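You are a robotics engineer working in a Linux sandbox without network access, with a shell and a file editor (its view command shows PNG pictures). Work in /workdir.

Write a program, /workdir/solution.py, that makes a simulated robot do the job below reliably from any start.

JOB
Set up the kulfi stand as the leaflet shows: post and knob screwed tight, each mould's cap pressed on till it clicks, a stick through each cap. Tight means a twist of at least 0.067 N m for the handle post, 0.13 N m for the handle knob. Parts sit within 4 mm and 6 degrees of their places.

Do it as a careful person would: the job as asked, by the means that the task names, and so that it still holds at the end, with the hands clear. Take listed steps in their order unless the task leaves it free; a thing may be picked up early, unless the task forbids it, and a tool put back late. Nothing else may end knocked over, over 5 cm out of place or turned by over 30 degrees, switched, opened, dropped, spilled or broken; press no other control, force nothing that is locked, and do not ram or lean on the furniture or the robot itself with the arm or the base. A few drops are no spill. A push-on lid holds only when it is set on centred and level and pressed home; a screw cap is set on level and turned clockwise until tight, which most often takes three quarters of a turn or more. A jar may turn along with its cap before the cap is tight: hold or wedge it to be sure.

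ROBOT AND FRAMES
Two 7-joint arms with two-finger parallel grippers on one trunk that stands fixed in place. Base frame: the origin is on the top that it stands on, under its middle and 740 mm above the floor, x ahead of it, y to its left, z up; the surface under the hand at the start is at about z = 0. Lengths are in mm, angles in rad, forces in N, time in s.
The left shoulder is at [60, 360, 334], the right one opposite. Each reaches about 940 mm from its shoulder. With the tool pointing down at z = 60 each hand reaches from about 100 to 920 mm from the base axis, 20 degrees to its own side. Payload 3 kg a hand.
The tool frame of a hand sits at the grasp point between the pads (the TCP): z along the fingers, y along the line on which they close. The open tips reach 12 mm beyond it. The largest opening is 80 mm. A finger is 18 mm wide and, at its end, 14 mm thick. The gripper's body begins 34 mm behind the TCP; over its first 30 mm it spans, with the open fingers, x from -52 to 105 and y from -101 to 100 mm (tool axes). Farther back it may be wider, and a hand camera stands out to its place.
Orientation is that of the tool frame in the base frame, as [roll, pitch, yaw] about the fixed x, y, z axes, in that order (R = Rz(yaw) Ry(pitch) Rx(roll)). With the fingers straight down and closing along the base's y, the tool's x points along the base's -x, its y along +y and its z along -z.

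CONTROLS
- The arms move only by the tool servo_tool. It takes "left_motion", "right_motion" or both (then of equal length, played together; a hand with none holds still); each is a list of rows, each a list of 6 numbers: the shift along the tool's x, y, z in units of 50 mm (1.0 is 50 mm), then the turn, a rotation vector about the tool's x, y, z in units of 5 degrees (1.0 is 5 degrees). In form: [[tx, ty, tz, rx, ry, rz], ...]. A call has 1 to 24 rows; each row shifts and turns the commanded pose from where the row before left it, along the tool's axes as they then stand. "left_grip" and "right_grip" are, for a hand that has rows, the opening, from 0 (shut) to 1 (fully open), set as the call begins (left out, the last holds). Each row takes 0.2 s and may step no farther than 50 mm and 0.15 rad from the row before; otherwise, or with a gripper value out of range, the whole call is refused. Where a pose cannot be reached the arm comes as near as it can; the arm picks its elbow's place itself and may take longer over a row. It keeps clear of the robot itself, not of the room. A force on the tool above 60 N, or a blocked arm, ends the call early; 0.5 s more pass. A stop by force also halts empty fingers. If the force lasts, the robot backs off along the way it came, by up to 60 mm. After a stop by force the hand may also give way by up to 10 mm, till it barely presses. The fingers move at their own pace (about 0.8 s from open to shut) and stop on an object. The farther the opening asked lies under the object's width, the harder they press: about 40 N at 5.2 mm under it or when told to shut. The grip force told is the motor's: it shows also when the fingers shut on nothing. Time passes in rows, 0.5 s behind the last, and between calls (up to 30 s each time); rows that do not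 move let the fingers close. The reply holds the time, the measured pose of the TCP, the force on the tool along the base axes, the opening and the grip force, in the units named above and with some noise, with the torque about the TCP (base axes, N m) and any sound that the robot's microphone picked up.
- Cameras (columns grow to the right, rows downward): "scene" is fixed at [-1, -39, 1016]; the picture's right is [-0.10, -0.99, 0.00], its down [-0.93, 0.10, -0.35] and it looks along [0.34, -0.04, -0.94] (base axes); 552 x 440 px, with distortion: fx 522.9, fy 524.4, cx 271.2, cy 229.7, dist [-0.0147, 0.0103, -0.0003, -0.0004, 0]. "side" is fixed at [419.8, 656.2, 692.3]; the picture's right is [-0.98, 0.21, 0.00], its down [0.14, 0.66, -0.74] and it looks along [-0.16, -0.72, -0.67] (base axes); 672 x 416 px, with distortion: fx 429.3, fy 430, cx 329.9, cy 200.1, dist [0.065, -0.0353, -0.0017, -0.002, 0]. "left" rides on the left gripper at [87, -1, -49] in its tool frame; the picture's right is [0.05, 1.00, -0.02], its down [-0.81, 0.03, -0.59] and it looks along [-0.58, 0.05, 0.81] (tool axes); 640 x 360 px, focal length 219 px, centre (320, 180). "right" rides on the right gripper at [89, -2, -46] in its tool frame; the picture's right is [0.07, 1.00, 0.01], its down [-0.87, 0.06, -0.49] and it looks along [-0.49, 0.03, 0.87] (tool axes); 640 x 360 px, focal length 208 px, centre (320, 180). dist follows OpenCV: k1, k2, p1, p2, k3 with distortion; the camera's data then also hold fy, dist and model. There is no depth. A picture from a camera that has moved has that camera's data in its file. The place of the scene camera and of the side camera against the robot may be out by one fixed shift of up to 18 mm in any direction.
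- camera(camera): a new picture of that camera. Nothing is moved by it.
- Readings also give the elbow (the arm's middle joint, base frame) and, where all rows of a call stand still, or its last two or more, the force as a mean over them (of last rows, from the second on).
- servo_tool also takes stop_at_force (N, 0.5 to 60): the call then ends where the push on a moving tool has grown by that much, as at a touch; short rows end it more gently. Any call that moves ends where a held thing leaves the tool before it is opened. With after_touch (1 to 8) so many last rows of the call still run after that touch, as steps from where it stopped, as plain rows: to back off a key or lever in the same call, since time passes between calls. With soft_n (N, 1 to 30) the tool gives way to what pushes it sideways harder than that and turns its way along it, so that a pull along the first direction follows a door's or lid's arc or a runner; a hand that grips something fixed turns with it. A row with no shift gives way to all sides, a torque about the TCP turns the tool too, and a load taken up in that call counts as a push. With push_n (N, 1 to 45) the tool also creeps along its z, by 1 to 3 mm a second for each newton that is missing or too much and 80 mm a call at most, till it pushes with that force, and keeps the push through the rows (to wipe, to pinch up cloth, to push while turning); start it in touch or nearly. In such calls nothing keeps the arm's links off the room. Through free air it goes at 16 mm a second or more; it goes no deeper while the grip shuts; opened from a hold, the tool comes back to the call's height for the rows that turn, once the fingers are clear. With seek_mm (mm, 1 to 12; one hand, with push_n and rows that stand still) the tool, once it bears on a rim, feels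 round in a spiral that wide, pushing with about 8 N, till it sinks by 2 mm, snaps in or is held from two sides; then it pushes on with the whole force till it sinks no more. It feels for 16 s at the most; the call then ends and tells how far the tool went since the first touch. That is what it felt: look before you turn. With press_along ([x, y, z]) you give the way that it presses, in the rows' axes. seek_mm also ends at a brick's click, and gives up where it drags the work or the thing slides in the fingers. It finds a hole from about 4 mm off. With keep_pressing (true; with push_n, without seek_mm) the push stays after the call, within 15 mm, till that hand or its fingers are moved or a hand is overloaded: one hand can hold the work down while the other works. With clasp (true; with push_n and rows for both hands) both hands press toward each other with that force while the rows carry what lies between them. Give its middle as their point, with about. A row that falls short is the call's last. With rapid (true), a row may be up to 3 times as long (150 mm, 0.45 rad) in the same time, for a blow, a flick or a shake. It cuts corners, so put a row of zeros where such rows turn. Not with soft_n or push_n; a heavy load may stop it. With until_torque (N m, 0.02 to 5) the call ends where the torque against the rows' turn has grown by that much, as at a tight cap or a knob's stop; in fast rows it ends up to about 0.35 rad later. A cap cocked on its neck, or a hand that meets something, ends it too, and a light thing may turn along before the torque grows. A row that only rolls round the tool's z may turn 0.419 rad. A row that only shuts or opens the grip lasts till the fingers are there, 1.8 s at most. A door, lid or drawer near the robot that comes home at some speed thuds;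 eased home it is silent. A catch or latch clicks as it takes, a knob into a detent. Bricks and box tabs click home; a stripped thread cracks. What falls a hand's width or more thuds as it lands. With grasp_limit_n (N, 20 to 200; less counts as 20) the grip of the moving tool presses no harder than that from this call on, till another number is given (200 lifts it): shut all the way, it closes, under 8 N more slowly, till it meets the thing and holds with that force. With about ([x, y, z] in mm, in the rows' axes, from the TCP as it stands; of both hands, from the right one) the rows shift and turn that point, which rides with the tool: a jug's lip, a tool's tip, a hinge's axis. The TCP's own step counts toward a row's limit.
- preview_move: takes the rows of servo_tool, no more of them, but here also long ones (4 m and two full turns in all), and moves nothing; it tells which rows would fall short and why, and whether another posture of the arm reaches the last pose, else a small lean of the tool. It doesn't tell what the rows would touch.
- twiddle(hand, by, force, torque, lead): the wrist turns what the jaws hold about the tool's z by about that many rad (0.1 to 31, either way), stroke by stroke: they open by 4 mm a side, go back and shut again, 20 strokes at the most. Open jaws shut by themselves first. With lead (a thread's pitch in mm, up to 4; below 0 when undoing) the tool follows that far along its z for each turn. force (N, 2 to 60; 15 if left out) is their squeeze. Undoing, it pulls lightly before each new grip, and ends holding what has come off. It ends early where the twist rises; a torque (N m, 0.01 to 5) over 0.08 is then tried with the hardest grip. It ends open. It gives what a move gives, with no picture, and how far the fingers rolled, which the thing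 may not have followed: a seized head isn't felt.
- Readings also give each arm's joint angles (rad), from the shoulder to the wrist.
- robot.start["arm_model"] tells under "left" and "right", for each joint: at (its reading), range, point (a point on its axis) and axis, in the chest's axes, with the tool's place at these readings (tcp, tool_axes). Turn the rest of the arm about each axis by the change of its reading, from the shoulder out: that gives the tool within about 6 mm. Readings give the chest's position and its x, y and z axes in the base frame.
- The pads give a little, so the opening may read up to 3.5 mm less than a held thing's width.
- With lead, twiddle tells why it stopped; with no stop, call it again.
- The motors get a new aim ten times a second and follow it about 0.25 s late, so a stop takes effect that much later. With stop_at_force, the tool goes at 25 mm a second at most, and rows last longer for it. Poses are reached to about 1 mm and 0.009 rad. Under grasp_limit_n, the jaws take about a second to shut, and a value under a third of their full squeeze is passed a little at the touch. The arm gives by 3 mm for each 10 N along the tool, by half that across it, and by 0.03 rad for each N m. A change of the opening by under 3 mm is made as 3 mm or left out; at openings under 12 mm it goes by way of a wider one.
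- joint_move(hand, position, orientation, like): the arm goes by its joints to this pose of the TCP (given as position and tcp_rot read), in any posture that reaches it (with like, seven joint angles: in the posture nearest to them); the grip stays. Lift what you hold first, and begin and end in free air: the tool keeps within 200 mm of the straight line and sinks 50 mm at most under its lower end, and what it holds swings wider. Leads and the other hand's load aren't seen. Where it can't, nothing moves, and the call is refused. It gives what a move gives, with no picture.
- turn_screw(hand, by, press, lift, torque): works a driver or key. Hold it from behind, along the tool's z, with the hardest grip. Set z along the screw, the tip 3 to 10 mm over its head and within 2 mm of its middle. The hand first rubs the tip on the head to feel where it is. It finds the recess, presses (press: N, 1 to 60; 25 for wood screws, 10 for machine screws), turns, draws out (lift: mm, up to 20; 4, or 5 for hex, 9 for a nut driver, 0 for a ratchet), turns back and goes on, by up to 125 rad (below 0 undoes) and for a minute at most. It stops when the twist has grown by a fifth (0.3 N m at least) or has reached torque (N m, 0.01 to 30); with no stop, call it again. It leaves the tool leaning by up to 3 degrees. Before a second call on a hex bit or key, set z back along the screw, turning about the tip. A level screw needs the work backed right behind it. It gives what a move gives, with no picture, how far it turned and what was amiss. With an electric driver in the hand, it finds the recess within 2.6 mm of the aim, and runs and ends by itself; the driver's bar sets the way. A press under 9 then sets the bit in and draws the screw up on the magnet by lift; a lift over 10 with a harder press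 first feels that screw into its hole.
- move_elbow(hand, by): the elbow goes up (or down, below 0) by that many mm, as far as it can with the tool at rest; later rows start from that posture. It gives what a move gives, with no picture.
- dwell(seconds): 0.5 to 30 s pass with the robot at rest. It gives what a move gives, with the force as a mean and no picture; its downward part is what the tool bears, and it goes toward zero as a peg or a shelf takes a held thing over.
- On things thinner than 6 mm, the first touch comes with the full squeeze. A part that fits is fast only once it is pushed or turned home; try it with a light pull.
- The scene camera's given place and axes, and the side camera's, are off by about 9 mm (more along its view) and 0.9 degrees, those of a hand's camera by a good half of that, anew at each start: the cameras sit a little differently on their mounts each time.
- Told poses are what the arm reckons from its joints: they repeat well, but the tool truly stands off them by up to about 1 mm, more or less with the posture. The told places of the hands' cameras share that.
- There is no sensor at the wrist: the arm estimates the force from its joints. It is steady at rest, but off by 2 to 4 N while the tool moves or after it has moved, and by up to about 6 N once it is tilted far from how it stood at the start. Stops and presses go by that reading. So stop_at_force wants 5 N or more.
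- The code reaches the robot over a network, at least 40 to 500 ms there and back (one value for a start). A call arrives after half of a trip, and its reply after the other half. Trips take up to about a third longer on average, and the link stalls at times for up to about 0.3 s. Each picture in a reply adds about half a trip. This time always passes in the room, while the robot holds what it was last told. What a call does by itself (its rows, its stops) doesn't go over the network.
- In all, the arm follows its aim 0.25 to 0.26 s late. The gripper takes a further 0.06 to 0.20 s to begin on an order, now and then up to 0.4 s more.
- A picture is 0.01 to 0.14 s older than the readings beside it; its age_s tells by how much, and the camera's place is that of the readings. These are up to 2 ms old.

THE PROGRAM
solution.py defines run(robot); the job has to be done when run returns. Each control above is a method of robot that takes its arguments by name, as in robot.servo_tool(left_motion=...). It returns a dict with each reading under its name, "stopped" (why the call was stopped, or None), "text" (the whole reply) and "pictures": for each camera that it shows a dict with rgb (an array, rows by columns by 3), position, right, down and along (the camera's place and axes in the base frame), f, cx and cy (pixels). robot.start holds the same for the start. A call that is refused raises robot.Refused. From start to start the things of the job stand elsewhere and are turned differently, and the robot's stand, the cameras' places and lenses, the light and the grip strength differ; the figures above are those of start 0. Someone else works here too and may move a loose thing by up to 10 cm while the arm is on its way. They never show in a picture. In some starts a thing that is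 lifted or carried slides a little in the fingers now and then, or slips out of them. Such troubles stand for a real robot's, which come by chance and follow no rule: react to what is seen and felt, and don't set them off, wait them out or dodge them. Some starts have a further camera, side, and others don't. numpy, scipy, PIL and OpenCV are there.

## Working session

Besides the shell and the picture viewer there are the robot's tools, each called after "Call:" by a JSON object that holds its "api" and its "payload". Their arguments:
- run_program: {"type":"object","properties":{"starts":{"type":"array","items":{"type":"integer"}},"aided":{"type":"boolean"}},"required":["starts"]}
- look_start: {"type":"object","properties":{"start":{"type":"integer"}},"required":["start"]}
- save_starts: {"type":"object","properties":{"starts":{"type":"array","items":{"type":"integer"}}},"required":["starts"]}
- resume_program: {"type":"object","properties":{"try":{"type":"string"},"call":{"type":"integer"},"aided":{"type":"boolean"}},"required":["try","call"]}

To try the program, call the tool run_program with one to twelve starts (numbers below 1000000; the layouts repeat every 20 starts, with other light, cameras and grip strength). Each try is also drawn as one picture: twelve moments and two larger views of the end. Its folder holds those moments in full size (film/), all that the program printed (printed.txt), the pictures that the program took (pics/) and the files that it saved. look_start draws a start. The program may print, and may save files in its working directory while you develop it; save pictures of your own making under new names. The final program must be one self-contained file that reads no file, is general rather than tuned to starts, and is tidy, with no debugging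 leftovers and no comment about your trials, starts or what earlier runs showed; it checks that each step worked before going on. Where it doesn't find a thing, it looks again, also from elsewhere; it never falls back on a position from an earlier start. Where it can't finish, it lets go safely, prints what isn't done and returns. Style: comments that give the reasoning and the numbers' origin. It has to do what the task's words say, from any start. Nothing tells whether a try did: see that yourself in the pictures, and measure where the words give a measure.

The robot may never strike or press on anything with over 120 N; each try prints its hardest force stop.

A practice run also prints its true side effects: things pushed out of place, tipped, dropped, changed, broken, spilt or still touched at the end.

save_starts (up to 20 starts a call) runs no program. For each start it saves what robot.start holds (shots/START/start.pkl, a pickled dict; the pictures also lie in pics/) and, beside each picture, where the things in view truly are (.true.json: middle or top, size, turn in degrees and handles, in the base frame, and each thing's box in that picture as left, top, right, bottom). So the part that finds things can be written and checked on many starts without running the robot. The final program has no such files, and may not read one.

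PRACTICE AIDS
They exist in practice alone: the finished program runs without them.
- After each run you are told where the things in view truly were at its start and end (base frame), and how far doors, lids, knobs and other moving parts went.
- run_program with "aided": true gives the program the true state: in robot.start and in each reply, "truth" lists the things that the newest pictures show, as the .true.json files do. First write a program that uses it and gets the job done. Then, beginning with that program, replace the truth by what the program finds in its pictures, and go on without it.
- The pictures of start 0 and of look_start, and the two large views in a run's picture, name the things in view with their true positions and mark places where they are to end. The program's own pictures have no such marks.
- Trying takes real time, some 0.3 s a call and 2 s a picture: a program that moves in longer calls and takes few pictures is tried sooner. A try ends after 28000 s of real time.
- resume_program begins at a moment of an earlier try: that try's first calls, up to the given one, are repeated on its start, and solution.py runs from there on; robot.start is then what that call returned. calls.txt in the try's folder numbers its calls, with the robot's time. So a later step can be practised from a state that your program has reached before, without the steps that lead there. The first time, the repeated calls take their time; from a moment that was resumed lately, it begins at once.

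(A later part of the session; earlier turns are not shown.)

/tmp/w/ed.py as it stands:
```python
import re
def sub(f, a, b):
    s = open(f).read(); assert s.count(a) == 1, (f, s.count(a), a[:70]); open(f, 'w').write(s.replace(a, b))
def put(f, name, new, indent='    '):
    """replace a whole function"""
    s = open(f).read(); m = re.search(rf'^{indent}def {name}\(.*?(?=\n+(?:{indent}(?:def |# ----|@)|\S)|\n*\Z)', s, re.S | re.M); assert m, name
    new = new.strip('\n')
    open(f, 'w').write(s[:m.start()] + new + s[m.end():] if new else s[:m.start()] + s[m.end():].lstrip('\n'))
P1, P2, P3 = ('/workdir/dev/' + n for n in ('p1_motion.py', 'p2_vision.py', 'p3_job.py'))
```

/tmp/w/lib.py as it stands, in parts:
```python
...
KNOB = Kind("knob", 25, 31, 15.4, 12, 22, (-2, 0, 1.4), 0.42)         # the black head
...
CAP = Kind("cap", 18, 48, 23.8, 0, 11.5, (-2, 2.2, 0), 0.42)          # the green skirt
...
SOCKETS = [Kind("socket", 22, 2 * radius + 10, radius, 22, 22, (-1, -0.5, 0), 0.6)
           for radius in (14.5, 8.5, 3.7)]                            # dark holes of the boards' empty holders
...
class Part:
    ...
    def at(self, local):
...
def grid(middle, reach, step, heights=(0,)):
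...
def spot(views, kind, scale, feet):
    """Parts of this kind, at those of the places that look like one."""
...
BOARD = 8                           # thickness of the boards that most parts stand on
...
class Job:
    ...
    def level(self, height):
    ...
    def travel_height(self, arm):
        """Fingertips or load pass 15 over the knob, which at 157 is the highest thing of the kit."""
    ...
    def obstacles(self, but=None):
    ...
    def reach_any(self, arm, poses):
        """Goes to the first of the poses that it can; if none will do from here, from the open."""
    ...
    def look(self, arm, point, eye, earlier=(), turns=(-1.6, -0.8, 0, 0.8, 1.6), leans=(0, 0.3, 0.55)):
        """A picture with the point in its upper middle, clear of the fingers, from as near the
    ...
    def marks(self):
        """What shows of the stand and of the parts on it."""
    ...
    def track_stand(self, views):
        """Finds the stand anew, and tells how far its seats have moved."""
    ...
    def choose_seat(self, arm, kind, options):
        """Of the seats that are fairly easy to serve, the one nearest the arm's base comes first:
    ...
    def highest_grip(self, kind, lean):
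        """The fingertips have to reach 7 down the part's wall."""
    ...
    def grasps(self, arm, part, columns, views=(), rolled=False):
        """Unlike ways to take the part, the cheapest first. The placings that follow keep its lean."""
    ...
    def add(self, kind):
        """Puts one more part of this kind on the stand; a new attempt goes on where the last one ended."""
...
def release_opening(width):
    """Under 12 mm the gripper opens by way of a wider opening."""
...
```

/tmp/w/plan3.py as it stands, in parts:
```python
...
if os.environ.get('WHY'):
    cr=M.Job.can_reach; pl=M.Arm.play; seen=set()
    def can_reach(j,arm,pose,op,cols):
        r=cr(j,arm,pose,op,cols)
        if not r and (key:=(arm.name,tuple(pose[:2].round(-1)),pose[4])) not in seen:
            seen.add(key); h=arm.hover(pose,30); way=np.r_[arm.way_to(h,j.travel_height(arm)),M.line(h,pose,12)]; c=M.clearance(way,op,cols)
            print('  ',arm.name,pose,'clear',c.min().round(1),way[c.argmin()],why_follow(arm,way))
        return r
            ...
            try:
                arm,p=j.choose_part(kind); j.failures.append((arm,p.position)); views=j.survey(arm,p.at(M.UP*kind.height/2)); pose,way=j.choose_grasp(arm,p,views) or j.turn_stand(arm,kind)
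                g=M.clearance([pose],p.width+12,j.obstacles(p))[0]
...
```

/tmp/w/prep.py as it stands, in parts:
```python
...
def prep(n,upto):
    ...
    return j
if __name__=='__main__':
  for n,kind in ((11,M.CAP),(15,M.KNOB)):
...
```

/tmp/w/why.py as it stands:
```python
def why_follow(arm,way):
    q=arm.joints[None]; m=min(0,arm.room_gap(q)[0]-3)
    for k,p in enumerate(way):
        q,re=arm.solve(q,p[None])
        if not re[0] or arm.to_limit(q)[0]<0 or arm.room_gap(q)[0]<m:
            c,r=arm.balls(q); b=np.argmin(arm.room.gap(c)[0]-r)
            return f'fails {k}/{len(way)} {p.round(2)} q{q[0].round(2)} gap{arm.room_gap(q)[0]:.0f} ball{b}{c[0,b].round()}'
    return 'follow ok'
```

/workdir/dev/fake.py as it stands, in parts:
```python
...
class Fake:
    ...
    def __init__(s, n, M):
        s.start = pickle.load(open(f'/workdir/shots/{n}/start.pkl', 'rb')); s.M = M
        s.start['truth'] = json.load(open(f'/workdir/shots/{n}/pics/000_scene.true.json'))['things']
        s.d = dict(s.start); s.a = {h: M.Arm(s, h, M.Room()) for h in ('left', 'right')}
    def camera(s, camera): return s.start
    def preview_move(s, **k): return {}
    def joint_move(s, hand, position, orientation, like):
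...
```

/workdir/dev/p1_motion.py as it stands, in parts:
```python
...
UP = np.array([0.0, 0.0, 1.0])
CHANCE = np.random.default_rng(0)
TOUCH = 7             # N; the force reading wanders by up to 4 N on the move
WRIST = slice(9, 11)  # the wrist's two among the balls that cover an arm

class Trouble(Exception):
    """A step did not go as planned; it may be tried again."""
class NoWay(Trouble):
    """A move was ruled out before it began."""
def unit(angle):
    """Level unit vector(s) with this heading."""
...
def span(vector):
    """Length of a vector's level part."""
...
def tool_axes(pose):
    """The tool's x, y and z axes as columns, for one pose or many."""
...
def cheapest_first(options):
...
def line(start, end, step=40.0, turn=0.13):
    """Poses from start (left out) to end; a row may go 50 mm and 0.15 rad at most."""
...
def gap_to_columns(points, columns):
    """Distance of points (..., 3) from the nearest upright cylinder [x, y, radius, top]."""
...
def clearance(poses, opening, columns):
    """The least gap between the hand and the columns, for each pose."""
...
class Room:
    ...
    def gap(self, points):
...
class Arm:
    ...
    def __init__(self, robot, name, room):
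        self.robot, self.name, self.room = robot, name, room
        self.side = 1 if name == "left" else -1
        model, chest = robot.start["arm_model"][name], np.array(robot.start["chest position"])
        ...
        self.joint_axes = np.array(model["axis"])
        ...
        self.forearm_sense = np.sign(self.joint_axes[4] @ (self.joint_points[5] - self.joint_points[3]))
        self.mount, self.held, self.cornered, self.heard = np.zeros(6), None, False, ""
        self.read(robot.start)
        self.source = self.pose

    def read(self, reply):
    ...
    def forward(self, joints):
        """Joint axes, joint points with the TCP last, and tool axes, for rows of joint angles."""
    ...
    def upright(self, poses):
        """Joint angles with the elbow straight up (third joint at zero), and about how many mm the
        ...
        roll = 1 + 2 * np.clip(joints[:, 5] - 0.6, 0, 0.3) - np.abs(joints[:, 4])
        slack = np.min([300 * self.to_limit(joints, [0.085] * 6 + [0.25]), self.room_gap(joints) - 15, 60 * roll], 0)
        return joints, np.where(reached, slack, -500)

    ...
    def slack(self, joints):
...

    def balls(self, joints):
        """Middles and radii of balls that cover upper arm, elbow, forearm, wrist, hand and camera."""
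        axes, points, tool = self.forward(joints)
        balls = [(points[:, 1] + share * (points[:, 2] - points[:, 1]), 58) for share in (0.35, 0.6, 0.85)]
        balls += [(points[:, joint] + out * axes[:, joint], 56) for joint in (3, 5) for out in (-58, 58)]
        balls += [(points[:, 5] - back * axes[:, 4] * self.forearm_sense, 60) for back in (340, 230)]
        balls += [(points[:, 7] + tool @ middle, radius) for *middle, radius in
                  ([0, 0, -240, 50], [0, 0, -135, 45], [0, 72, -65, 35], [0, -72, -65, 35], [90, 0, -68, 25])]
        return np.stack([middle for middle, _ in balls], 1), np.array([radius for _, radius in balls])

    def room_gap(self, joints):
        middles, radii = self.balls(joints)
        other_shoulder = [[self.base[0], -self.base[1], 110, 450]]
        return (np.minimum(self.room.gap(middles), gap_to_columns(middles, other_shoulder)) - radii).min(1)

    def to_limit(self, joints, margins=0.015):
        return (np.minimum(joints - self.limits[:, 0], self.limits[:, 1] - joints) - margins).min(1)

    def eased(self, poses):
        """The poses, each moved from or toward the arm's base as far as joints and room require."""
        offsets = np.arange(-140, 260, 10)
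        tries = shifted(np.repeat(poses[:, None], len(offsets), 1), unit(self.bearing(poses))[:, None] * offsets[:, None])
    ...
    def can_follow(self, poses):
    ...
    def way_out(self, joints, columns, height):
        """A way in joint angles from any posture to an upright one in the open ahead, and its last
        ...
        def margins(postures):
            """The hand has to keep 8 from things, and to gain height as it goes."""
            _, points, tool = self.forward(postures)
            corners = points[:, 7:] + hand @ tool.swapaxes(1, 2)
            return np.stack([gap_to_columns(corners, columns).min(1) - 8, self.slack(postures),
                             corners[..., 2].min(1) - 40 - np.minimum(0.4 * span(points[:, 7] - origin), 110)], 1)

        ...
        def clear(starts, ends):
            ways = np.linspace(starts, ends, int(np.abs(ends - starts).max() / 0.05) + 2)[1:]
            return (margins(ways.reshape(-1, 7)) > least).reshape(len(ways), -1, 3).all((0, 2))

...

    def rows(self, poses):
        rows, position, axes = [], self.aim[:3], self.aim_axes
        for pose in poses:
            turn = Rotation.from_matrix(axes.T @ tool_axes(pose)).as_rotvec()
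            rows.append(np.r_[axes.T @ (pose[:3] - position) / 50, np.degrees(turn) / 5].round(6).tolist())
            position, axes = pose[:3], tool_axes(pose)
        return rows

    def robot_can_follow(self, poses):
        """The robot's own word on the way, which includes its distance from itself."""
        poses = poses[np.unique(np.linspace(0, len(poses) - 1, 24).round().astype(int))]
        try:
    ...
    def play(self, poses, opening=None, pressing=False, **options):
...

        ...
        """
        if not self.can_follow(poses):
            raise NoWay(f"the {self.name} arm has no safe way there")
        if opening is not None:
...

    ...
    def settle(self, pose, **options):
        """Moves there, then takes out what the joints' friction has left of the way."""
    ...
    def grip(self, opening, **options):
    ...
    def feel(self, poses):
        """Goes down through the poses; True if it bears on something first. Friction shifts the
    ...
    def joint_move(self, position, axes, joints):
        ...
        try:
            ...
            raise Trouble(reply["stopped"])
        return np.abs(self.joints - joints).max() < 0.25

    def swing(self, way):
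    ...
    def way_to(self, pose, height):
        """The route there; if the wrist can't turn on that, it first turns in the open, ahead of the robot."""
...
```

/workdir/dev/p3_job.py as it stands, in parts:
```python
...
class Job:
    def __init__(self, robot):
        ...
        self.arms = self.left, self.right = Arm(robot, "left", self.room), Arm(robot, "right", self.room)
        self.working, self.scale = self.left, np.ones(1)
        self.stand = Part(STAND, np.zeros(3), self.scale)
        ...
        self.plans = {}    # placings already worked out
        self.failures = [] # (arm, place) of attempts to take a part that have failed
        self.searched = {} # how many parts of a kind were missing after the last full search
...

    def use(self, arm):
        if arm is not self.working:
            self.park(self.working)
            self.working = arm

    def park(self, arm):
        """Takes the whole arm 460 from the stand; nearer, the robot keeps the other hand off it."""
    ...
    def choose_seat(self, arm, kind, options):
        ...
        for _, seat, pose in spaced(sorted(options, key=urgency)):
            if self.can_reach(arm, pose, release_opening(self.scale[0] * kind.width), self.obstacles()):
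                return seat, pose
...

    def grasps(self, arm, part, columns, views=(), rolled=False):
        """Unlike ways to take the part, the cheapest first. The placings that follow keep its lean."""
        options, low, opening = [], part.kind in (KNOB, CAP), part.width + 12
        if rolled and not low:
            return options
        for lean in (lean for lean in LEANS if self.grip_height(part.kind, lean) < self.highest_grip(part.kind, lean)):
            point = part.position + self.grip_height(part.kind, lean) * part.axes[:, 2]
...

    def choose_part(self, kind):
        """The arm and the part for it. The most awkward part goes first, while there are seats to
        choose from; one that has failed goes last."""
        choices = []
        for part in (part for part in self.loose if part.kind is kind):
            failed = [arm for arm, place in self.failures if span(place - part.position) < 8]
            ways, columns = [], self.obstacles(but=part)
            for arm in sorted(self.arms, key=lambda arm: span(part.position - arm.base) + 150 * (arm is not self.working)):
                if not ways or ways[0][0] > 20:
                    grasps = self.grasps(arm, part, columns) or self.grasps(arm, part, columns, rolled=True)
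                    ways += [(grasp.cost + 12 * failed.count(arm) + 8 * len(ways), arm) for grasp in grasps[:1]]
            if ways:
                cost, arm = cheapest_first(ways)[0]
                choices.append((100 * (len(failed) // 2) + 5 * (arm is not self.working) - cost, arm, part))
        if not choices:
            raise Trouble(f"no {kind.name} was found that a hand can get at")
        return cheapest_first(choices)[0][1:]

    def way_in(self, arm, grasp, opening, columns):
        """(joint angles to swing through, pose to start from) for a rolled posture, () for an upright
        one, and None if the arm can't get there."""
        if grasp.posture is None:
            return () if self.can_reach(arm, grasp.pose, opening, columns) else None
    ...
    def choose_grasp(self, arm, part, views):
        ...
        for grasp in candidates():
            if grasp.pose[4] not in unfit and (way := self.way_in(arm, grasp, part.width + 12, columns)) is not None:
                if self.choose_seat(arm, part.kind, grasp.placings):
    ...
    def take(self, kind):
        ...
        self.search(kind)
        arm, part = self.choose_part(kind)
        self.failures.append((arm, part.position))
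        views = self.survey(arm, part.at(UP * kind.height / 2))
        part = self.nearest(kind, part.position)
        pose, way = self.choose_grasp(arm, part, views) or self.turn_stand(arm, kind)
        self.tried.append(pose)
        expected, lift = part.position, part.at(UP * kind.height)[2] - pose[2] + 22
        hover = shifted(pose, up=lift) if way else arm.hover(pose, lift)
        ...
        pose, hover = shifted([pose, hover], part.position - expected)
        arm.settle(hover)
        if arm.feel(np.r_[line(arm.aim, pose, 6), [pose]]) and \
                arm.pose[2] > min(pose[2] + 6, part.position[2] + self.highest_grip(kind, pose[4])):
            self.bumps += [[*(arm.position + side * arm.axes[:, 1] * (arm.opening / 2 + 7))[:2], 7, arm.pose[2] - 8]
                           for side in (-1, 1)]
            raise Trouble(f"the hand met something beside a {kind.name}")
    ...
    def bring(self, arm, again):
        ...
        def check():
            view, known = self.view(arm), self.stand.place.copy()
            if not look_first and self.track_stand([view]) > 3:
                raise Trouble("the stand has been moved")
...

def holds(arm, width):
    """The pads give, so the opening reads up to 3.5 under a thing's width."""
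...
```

```bash
cd /tmp/w && cat > p36.py <<'E'
from ed import *
sub(P1,"WRIST = slice(9, 11)  # the wrist's two among the balls that cover an arm","WRIST = slice(-5, -3)  # the wrist's two among the balls that cover an arm")
sub(P1,"TOUCH = 7             # N;","TOUCH = 7              # N;")
sub(P1,"""        self.mount, self.held, self.cornered, self.heard = np.zeros(6), None, False, ""
""","""        self.mount, self.held, self.other, self.cornered, self.heard = np.zeros(6), None, None, False, ""
""")
put(P1,'balls','''
    def balls(self, joints):
        """Middles and radii of balls that cover shoulder, upper arm, elbow, forearm (which passes the
        wrist on its right), wrist, hand and camera."""
        axes, points, tool = self.forward(joints)
        balls = [(points[:, 1] + share * (points[:, 2] - points[:, 1]), 58) for share in (0.35, 0.6, 0.85)]
        balls += [(points[:, joint] + out * axes[:, joint], 56)
                  for joint, out in ((1, -78), (1, 78), (3, -58), (3, 58), (5, -76), (5, 0))]
        balls += [(points[:, 5] - back * axes[:, 4] * self.forearm_sense - right * axes[:, 5], radius)
                  for back, right, radius in ((340, 0, 60), (230, 0, 60), (120, 70, 45))]
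        balls += [(points[:, 7] + tool @ middle, radius) for *middle, radius in
                  ([0, 0, -240, 50], [0, 0, -135, 45], [0, 72, -65, 35], [0, -72, -65, 35], [90, 0, -68, 25])]
        return np.stack([middle for middle, _ in balls], 1), np.array([radius for _, radius in balls])
''')
put(P1,'room_gap','''
    def room_gap(self, joints):
        middles, radii = self.balls(joints)
        to_shoulder = np.linalg.norm(middles - self.other.joint_points[1], axis=-1) - 120
        to_base = gap_to_columns(middles, [[*self.other.base[:2], 85, 334]])
        return (np.min([self.room.gap(middles), to_shoulder, to_base], 0) - radii).min(1)

    def gap_to_other(self, joints):
        (middles, radii), (others, _) = self.balls(joints), self.other.balls(self.other.joints[None])
        return (np.linalg.norm(middles[:, :, None] - others[0], axis=-1) - radii - radii[:, None]).min((1, 2))
''')
sub(P1,'''            """The hand has to keep 8 from things, and to gain height as it goes."""
''','''            """The hand has to keep 8 from things and to gain height as it goes; the robot wants 55 between its arms."""
''')
sub(P1,'''self.slack(postures),
                             corners''','''self.slack(postures), self.gap_to_other(postures) - 55,
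                             corners''')
sub(P1,"reshape(len(ways), -1, 3)","reshape(len(ways), -1, 4)")
put(P1,'rows','''
    def rows(self, poses):
        """A row at the present aim stands still, even where a swing has left the jaws aslant."""
        rows, position, axes = [], self.aim[:3], self.aim_axes
        for pose in poses:
            goal = self.aim_axes if (pose == self.aim).all() else tool_axes(pose)
            turn = Rotation.from_matrix(axes.T @ goal).as_rotvec()
            rows.append(np.r_[axes.T @ (pose[:3] - position) / 50, np.degrees(turn) / 5].round(6).tolist())
            position, axes = pose[:3], goal
        return rows
''')
sub(P1,"""        if not self.can_follow(poses):
            raise NoWay(f"the {self.name} arm has no safe""","""        if (poses != self.aim).any() and not self.can_follow(poses):
            raise NoWay(f"the {self.name} arm has no safe""")
sub(P1,"""        return np.abs(self.joints - joints).max() < 0.25
""","""        return np.abs(np.diff(self.balls(np.array([self.joints, joints]))[0][:, 5:], axis=0)).max() < 40
""")
sub(P3,"""        self.working, self.scale = self.left""","""        self.left.other, self.right.other = self.right, self.left
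        self.working, self.scale = self.left""")
put(P3,'use','''
    def use(self, arm):
        if arm is not self.working:
            self.park(self.working, self.stand.position)
            self.working = arm
''')
put(P3,'park','''
    def park(self, arm, point):
        """Takes the whole arm 460 from the stand and the point; nearer, the robot keeps the other hand off them."""
        poses = arm.eased(np.array([[*(arm.base + reach * unit(yaw))[:2], 300, yaw, 0.2] for reach in (300, 440, 580)
                                    for yaw in arm.side * np.arange(-0.6, 1.3, 0.2)]))
        poses = poses[arm.upright(poses)[1] > -2]
        away = sum(np.min([span(arm.base + share * (poses[:, :3] - arm.base) - place) + 150 * (1 - share)
                           for share in (0.33, 0.66, 1)], 0).clip(max=460) for place in (self.stand.position, point))
        self.reach_any(arm, poses[np.argsort(0.1 * span(poses - arm.pose) - away)])
''')
sub(P3,"        self.park(self.working)\n","        self.park(self.working, self.stand.position)\n")
put(P3,'can_reach','''
    def can_reach(self, arm, pose, lift, opening, columns):
        """On its way the hand keeps 5 from things, or nearly as much as it has at its end."""
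        hover = arm.hover(pose, lift)
        way = np.r_[arm.way_to(hover, self.travel_height(arm)), line(hover, pose, 12)]
        gaps = clearance(np.concatenate([line(a, b, 8 if b[2] < a[2] - 1 else 48) for a, b in zip(way, way[1:])]), opening, columns)
        return gaps.min() > min(5, max(gaps[-1] - 1, 0)) and arm.can_follow(way) and arm.robot_can_follow(way)
''')
sub(P3,"self.can_reach(arm, pose, release_opening(","self.can_reach(arm, pose, 30, release_opening(")
put(P3,'way_in','''
    def way_in(self, arm, grasp, part, columns):
        """(joint angles to swing through, pose to start from) for a rolled posture, () for an upright
        one, and None if the arm can't get there."""
        opening, lift = part.width + 12, hover_height(part, grasp.pose)
        if grasp.posture is None:
            return () if self.can_reach(arm, grasp.pose, lift, opening, columns) else None
        top, joints = arm.lift(grasp.posture, grasp.pose, columns, opening)
        found = top[2] > grasp.pose[2] + max(lift, 28) and arm.way_out(joints, self.obstacles(), self.travel_height(arm))
        return (found[0][::-1], found[1]) if found and self.can_reach(arm, found[1], 0, opening, columns) else None
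''')
sub(P3,"self.way_in(arm, grasp, part.width + 12, columns)","self.way_in(arm, grasp, part, columns)")
sub(P3,"""        if rolled and not low:
            return options
""","")
sub(P3,"expected, lift = part.position, part.at(UP * kind.height)[2] - pose[2] + 22","expected, lift = part.position, hover_height(part, pose)")
sub(P3,'''def holds(arm, width):''','''def hover_height(part, pose):
    """How far over the grasping pose the fingertips are 10 clear of the part."""
    return part.at(UP * part.kind.height)[2] - pose[2] + 22


def holds(arm, width):''')
sub(P3,"""        self.failures.append((arm, part.position))
""","""        self.failures.append((arm, part.position))
        self.use(arm)
        if span(part.position - arm.other.base) < span(part.position - arm.base):
            self.park(arm.other, part.position)
""")
sub(P3,"""        arm.settle(hover)
        if arm.feel(np.r_[line(arm.aim, pose, 6), [pose]]) and \\
                arm.pose[2] > min(pose[2] + 6, part.position[2] + self.highest_grip(kind, pose[4])):
""","""        arm.settle(hover)
        # A finger may land on the board beside a part; 2.5 of its wall are still enough for a grip.
        if arm.feel(np.r_[line(arm.aim, pose, 6), [pose]]) and \\
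                arm.pose[2] > min(pose[2] + BOARD, part.position[2] + self.highest_grip(kind, pose[4]) + 4.5):
""")
sub(P3,"self.track_stand([view]) > 3:","self.track_stand([view]) > (7 if self.stand in self.marks() else 3):")
sub('/workdir/dev/fake.py',"for h in ('left', 'right')}\n","for h in ('left', 'right')}\n        s.a['left'].other, s.a['right'].other = s.a['right'], s.a['left']\n")
sub('/tmp/w/plan3.py',"j.failures.append((arm,p.position)); views","j.failures.append((arm,p.position)); j.use(arm); M.span(p.position-arm.other.base)<M.span(p.position-arm.base) and j.park(arm.other,p.position); views")
sub('/tmp/w/plan3.py',"def can_reach(j,arm,pose,op,cols):\n        r=cr(j,arm,pose,op,cols)","def can_reach(j,arm,pose,lift,op,cols):\n        r=cr(j,arm,pose,lift,op,cols)")
E
python3 p36.py && /workdir/dev/build && (export OMP_NUM_THREADS=1; python3 plan3.py 6 15 11 3 > o1.txt 2>&1 & python3 plan3.py 1 0 4 14 > o2.txt 2>&1; wait; cat o1.txt o2.txt | cut -c1-900)
```

```text
1577 /tmp/w/lib.py
6 61 post l 1.0 g12/37 v32; Tr4.7; knob l 1.0 g10/11 v32; Tr4.7; mould l 0.8 g30/2 v32; cap l 0.3 g5/4 v32; cap r 0.45 g31/2 v32; stick r 0.7 g4/11 v32
15 168 post l 0.7 g9/49 v32; Tl4.7; ROLLED knob [-26.  73.] [ 0.26  0.21  1.29  2.87 -2.09  0.18  1.92] 0.00; knob l -0.3 g0/10 v32; Tl4.7
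11 78 post l 0.7 g10/51 v32; Tl4.7; knob r 0.0 g11/10 v32; Tr4.7; ROLLED cap [  25. -234.] [ 2.38  0.25 -0.75  2.93  0.61  1.01 -0.17] 0.05; cap r 0.9 g7/5 v22
3 56 post l 0.0 g31/58 v32; Tl4.7; knob l 0.7 g12/11 v32; Tl4.7
1 55 post l 0.45 g12/55 v32; Tl4.7; knob l 0.45 g11/11 v32; Tl4.7; cap r 0.7 g6/6 v32; cap r 0.6 g5/6 v32
0 54 post l 0.3 g23/47 v32; Tl4.7; knob l 0.8 g11/10 v32; Tl4.7; cap r 0.45 g13/1 v32
4 60 post l 0.9 g14/51 v32; Tl4.7; knob l 0.9 g8/11 v32; Tl4.7; ROLLED cap [ 58. -98.] [-0.4   0.81  1.68  2.78  2.52 -0.38 -0.78] 0.55
14 51 post l 0.45 g17/49 v32; Tl4.7; knob l 0.6 g15/10 v32; Tl4.7; cap r 0.7 g26/2 v32
```

```bash
cd /tmp/w && export OMP_NUM_THREADS=1; cat > e15.py <<'E'
exec(open('prep.py').read().split("if __name__")[0])
for n,kind,at in ((6,M.POST,None),(15,M.KNOB,None),(11,M.CAP,(25,-234)),(4,M.CAP,(58,-98))):
    j=prep(n,kind); p=[p for p in j.loose if p.kind is kind and (at is None or M.span(p.position[:2]-at)<10)][0]; cols=j.obstacles(p); print('==',n,p.position)
    for arm in j.arms:
        j.use(arm); j.park(arm.other,p.position); j.look(arm,p.position,p.position+[100,0,290])
        for ro in (0,1):
            G=j.grasps(arm,p,cols,rolled=ro)
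            for g in G[:5]:
                t=time.time(); w=j.way_in(arm,g,p,cols)
                print(arm.name,ro,len(G),f'{g.cost:.0f}',g.pose[3:],'gap',M.clearance([g.pose],p.width+12,cols).round(),g.posture,'lift',ro and arm.lift(g.posture,g.pose,cols,p.width+12)[0][2]-g.pose[2],'way',w is not None,round(time.time()-t,1))
E
python3 e15.py > o1.txt 2>&1 & WHY=1 python3 plan3.py 4 2>&1 | cut -c1-250; wait; cat o1.txt
```

```text
   right [ 58.   -98.    23.33  -0.25   0.9 ] clear 1.3 [ 57.85 -78.   123.67  -0.25   0.9 ] follow ok
   right [308.66 -30.48  21.13   4.2    0.3 ] clear -12.0 [388.17  74.89 108.28   4.2    0.3 ] fails 24/47 [ 406.69 -117.79  194.42    3.75    0.31] q[ 1.13 -0.23 -0.62  2.82 -0.47  0.23 -2.81] gap-1 ball1[  41. -400.  518.]
4 59 post l 0.9 g14/51 v32; Tl4.7; knob l 0.9 g8/11 v32; Tl4.7; ROLLED cap [ 58. -98.] [-0.4   0.81  1.68  2.78  2.52 -0.38 -0.78] 0.55
== 6 [188.   349.    -1.25]
left 0 3 7 [-0.74  1.  ] gap [12.] None lift 0 way True 0.1
left 0 3 16 [0.7 1. ] gap [5.] None lift 0 way True 0.1
left 0 3 42 [0.44 1.  ] gap [1.] None lift 0 way True 0.0
left 1 19 26 [0.52 0.9 ] gap [11.] [-2.21  1.52  1.12  2.85 -1.16  1.75  1.19] lift 120.0 way True 1.8
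left 1 19 26 [-0.87  0.9 ] gap [11.] [-1.22  1.    1.25  2.88 -1.16  1.67  0.58] lift 120.0 way True 0.7
left 1 19 26 [-0.96  1.  ] gap [10.] [-1.11  1.1   1.2   2.82 -1.16  1.82  0.61] lift 120.0 way True 0.3
left 1 19 26 [-0.7  1. ] gap [10.] [-1.32  1.32  1.2   2.77 -1.16  1.96  0.76] lift 120.0 way True 1.2
left 1 19 30 [-0.61  0.9 ] gap [6.] [-1.41  1.19  1.24  2.84 -1.16  1.79  0.72] lift 120.0 way True 1.7
right 0 7 5 [ 3.23 -0.45] gap [9.] None lift 0 way True 0.3
right 0 7 8 [ 2.7  -0.45] gap [7.] None lift 0 way True 0.3
right 0 7 12 [-0.7  0.9] gap [10.] None lift 0 way False 0.0
right 0 7 13 [-0.7  1. ] gap [10.] None lift 0 way True 0.0
right 0 7 15 [ 2.96 -0.45] gap [5.] None lift 0 way True 0.3
right 1 13 24 [ 3.23 -0.45] gap [9.] [ 1.24  1.    0.09  1.23  0.39  1.11 -2.14] lift 120.0 way True 0.5
right 1 13 26 [ 2.71 -0.45] gap [7.] [ 1.43  0.88 -0.14  1.48  0.77  0.84 -1.9 ] lift 120.0 way True 0.4
right 1 13 27 [-0.7  1. ] gap [10.] [ 1.37  0.89 -0.16  1.58  1.54  1.    0.82] lift 80.0 way True 0.3
right 1 13 30 [-0.96  1.  ] gap [10.] [0.99 0.87 0.37 1.68 1.54 0.53 0.75] lift 80.0 way True 0.3
right 1 13 31 [-0.87  0.9 ] gap [11.] [ 1.32  0.83 -0.03  1.65  1.54  0.72  0.89] lift 60.0 way True 0.4
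== 15 [-26.    73.    -9.56]
left 1 7 30 [-4.19  1.  ] gap [10.] [ 2.66  0.44 -0.32  2.83 -1.93  0.9   0.17] lift 50.0 way False 14.9
left 1 7 32 [-7.85 -0.45] gap [9.] [ 1.41  0.32  0.36  2.78 -2.7   0.42 -3.44] lift 80.0 way False 13.7
left 1 7 32 [-4.45  1.  ] gap [13.] [ 2.01  0.4   0.18  2.93 -2.31  1.18  0.1 ] lift 0.0 way False 0.0
left 1 7 33 [-4.36  0.9 ] gap [13.] [ 1.46  0.45  0.58  2.92 -2.31  1.18 -0.06] lift 10.0 way False 0.0
left 1 7 37 [-7.5  -0.45] gap [7.] [ 1.17  0.35  0.59  2.81 -2.31  0.54 -3.51] lift 30.0 way False 14.9
right 1 8 24 [ 4.8  -0.45] gap [10.] [ 0.8   0.88  0.9   2.17 -0.77  1.05 -2.52] lift 120.0 way True 1.7
right 1 8 28 [1.83 1.  ] gap [13.] [ 2.68  1.37 -1.07  1.66  0.77  1.87 -0.65] lift 110.0 way False 14.8
right 1 8 30 [2.09 1.  ] gap [10.] [ 2.58  1.1  -0.8   1.75  0.39  1.59 -0.58] lift 120.00000000000001 way False 15.1
right 1 8 33 [2.09 0.9 ] gap [9.] [ 2.57  1.02 -0.77  1.84  0.39  1.46 -0.56] lift 40.0 way False 15.2
right 1 8 33 [1.83 0.9 ] gap [13.] [ 2.69  1.28 -1.04  1.76  0.77  1.72 -0.62] lift 30.0 way False 15.0
== 11 [  24.66 -233.5     3.69]
left 1 24 32 [-3.93  0.9 ] gap [14.] [ 2.69  1.4  -1.07  1.62 -2.7  -0.36  1.17] lift 70.0 way False 15.4
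left 1 24 32 [2.27 0.9 ] gap [16.] [ 2.67  1.29 -0.84  1.7   2.7  -0.24  1.95] lift 109.99999999999999 way True 15.6
left 1 24 33 [1.22 0.9 ] gap [10.] [1.3  0.68 0.29 2.06 2.7  0.44 0.01] lift 109.99999999999999 way True 0.5
left 1 24 34 [-1.66 -0.45] gap [10.] [ 1.58  0.75 -0.13  1.89 -1.93 -0.17  1.82] lift 50.0 way True 1.1
left 1 24 34 [-1.4  -0.45] gap [14.] [ 1.81  0.73 -0.33  2.   -1.54 -0.13  1.78] lift 0.0 way False 0.0
right 0 7 8 [2.15 0.9 ] gap [17.] None lift 0 way False 0.1
right 0 7 8 [2.37 0.9 ] gap [13.] None lift 0 way False 0.1
right 0 7 8 [1.23 0.9 ] gap [10.] None lift 0 way False 0.2
right 0 7 11 [2.1 0.8] gap [7.] None lift 0 way False 0.2
right 0 7 14 [2.58 0.9 ] gap [6.] None lift 0 way False 0.1
right 1 24 30 [2.18 0.9 ] gap [17.] [ 2.4   0.34 -0.32  2.89  0.    0.82 -0.14] lift 40.0 way False 15.4
right 1 24 30 [2.44 0.9 ] gap [10.] [ 2.06  0.32  0.03  2.9  -0.39  0.83  0.05] lift 19.999999999999996 way False 0.0
right 1 24 32 [1.13 0.9 ] gap [7.] [ 2.32  0.42 -0.62  2.88  0.77  0.99 -0.29] lift 29.999999999999996 way True 2.3
right 1 24 33 [-0.61 -0.45] gap [9.] [ 2.2   0.55  0.08  2.69  2.7  -0.36  0.19] lift 40.0 way True 4.3
right 1 24 35 [-2.01 -0.45] gap [8.] [ 0.8   0.72  0.87  2.76  2.31 -0.43  1.36] lift 20.0 way False 0.0
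== 4 [ 58. -98.   5.]
left 0 20 5 [-0.88  0.6 ] gap [14.] None lift 0 way True 0.1
left 0 20 5 [-1.01  0.7 ] gap [20.] None lift 0 way True 0.1
left 0 20 5 [-0.66  0.6 ] gap [20.] None lift 0 way True 0.1
left 0 20 6 [-0.79  0.7 ] gap [22.] None lift 0 way True 0.1
left 0 20 6 [-0.44  0.6 ] gap [20.] None lift 0 way True 0.1
left 1 24 25 [-0.61  0.7 ] gap [24.] [ 0.22  1.31  1.13  2.1  -0.77  1.14  1.28] lift 120.00000000000001 way True 2.1
left 1 24 26 [-0.52  0.6 ] gap [22.] [1.09 0.57 0.34 2.23 0.39 0.8  0.56] lift 119.99999999999999 way True 0.3
left 1 24 27 [-0.87  0.7 ] gap [22.] [0.9  0.73 0.54 2.06 0.   1.05 0.56] lift 70.0 way True 0.3
left 1 24 28 [-0.87  0.9 ] gap [10.] [ 0.51  1.13  0.94  1.89 -0.39  1.34  0.86] lift 90.0 way True 0.9
left 1 24 28 [-0.61  0.9 ] gap [16.] [ 0.17  1.55  1.2   1.97 -0.77  1.37  1.28] lift 120.0 way True 2.3
right 0 1 15 [-0.25  0.9 ] gap [14.] None lift 0 way False 0.1
right 1 24 26 [-0.52  0.6 ] gap [22.] [ 0.12  0.72  1.05  2.73  2.31 -0.01 -0.76] lift 119.99999999999999 way True 4.4
right 1 24 27 [-0.79  0.7 ] gap [22.] [ 0.13  0.57  0.98  2.84  2.31  0.3  -0.55] lift 90.0 way True 3.3
right 1 24 27 [5.76 0.6 ] gap [22.] [ 0.03  0.84  0.71  2.65 -2.7  -0.07 -2.44] lift 119.99999999999999 way True 1.2
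right 1 24 27 [5.85 0.7 ] gap [20.] [ 0.05  0.88  0.56  2.66 -2.31 -0.18 -3.04] lift 100.0 way True 1.7
right 1 24 28 [-0.44  0.7 ] gap [20.] [-0.01  0.95  0.95  2.59  2.7  -0.18 -1.48] lift 29.999999999999996 way True 8.7
```

```bash
cd /tmp/w && cat > p37.py <<'E'
from ed import *
sub(P3,"self.failures = [] # (arm, place) of attempts to take a part that have failed","self.failures = [] # (arm, rolled, place) of attempts to take a part that have failed")
put(P3,'choose_part','''
    def choose_part(self, kind):
        """The arm, whether it rolls its forearm, and the part. The most awkward part goes first, while
        there are seats to choose from; one that has failed goes last."""
        choices = []
        for part in (part for part in self.loose if part.kind is kind):
            failed = [(arm, rolled) for arm, rolled, place in self.failures if span(place - part.position) < 8]
            near = min(self.arms, key=lambda arm: span(part.position - arm.base) + 150 * (arm is not self.working))
            ways, columns = [], self.obstacles(but=part)
            # The far arm and rolled postures are only worked out where all before them cost over `worth`.
            for arm, rolled, extra, worth in ((near, False, 0, 0), (near.other, False, 8, 20),
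                                              (near, True, 0, 28), (near.other, True, 0, 28)):
                if all(way[0] > worth for way in ways):
                    ways += [(grasp.cost + extra + 12 * failed.count((arm, rolled)), arm, rolled)
                             for grasp in self.grasps(arm, part, columns, rolled)[:1]]
            if ways:
                cost, arm, rolled = cheapest_first(ways)[0]
                choices.append((100 * (len(failed) // 2) + 5 * (arm is not self.working) - cost, arm, rolled, part))
        if not choices:
            raise Trouble(f"no {kind.name} was found that a hand can get at")
        return cheapest_first(choices)[0][1:]
''')
put(P3,'choose_grasp','''
    def choose_grasp(self, arm, rolled, part, views):
        """The best pose to take the part that also suits a free seat, and the way in; or None."""
        columns, unfit = self.obstacles(but=part), set()
        for kind in SOCKETS if part.kind in (KNOB, CAP) else ():
            sockets = spot(views, kind, self.scale, grid([*part.position[:2], self.level(BOARD)], 140, 2.5))
            columns += [socket.columns()[0] for socket in sockets if span(socket.position - part.position) > part.width / 2 + 3]
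        for grasp in self.grasps(arm, part, columns, rolled, views):
            if grasp.pose[4] not in unfit and (way := self.way_in(arm, grasp, part, columns)) is not None:
                if self.choose_seat(arm, part.kind, grasp.placings):
                    return grasp.pose, way
                unfit.add(grasp.pose[4])
        if not unfit:
            self.failures += self.failures[-1:] * 2
            raise Trouble(f"the {arm.name} hand can't get at a {part.kind.name} that way")
        return None
''')
sub(P3,"def grasps(self, arm, part, columns, views=(), rolled=False):","def grasps(self, arm, part, columns, rolled, views=()):")
sub(P3,"""        arm, part = self.choose_part(kind)
        self.failures.append((arm, part.position))""","""        arm, rolled, part = self.choose_part(kind)
        self.failures.append((arm, rolled, part.position))""")
sub(P3,"self.choose_grasp(arm, part, views)","self.choose_grasp(arm, rolled, part, views)")
sub('/tmp/w/plan3.py',"arm,p=j.choose_part(kind); j.failures.append((arm,p.position))","arm,ro,p=j.choose_part(kind); j.failures.append((arm,ro,p.position))")
sub('/tmp/w/plan3.py',"j.choose_grasp(arm,p,views)","j.choose_grasp(arm,ro,p,views)")
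E
python3 p37.py && /workdir/dev/build && (export OMP_NUM_THREADS=1; python3 plan3.py 15 4 > o1.txt 2>&1 & python3 plan3.py 11 > o2.txt 2>&1; wait; cat o1.txt o2.txt | cut -c1-900)
```

```text
1573 /tmp/w/lib.py
15 63 post l 0.7 g9/49 v32; Tl4.7; ROLLED knob [-26.  73.] [ 0.59  0.65  1.19  2.23 -0.56  1.21 -2.61] 0.37; knob r -0.45 g10/10 v32; Tr4.7
4 63 post l 0.9 g14/51 v32; Tl4.7; knob l 0.9 g8/11 v32; Tl4.7; !the right hand can't get at a cap that way ['choose_grasp']28
11 75 post l 0.7 g10/51 v32; Tl4.7; knob r 0.0 g11/10 v32; Tr4.7; !the right hand can't get at a cap that way ['choose_grasp']28; ROLLED cap [  25. -234.] [ 1.9   0.71 -0.49  1.89 -1.92 -0.37  1.95] 0.35
```

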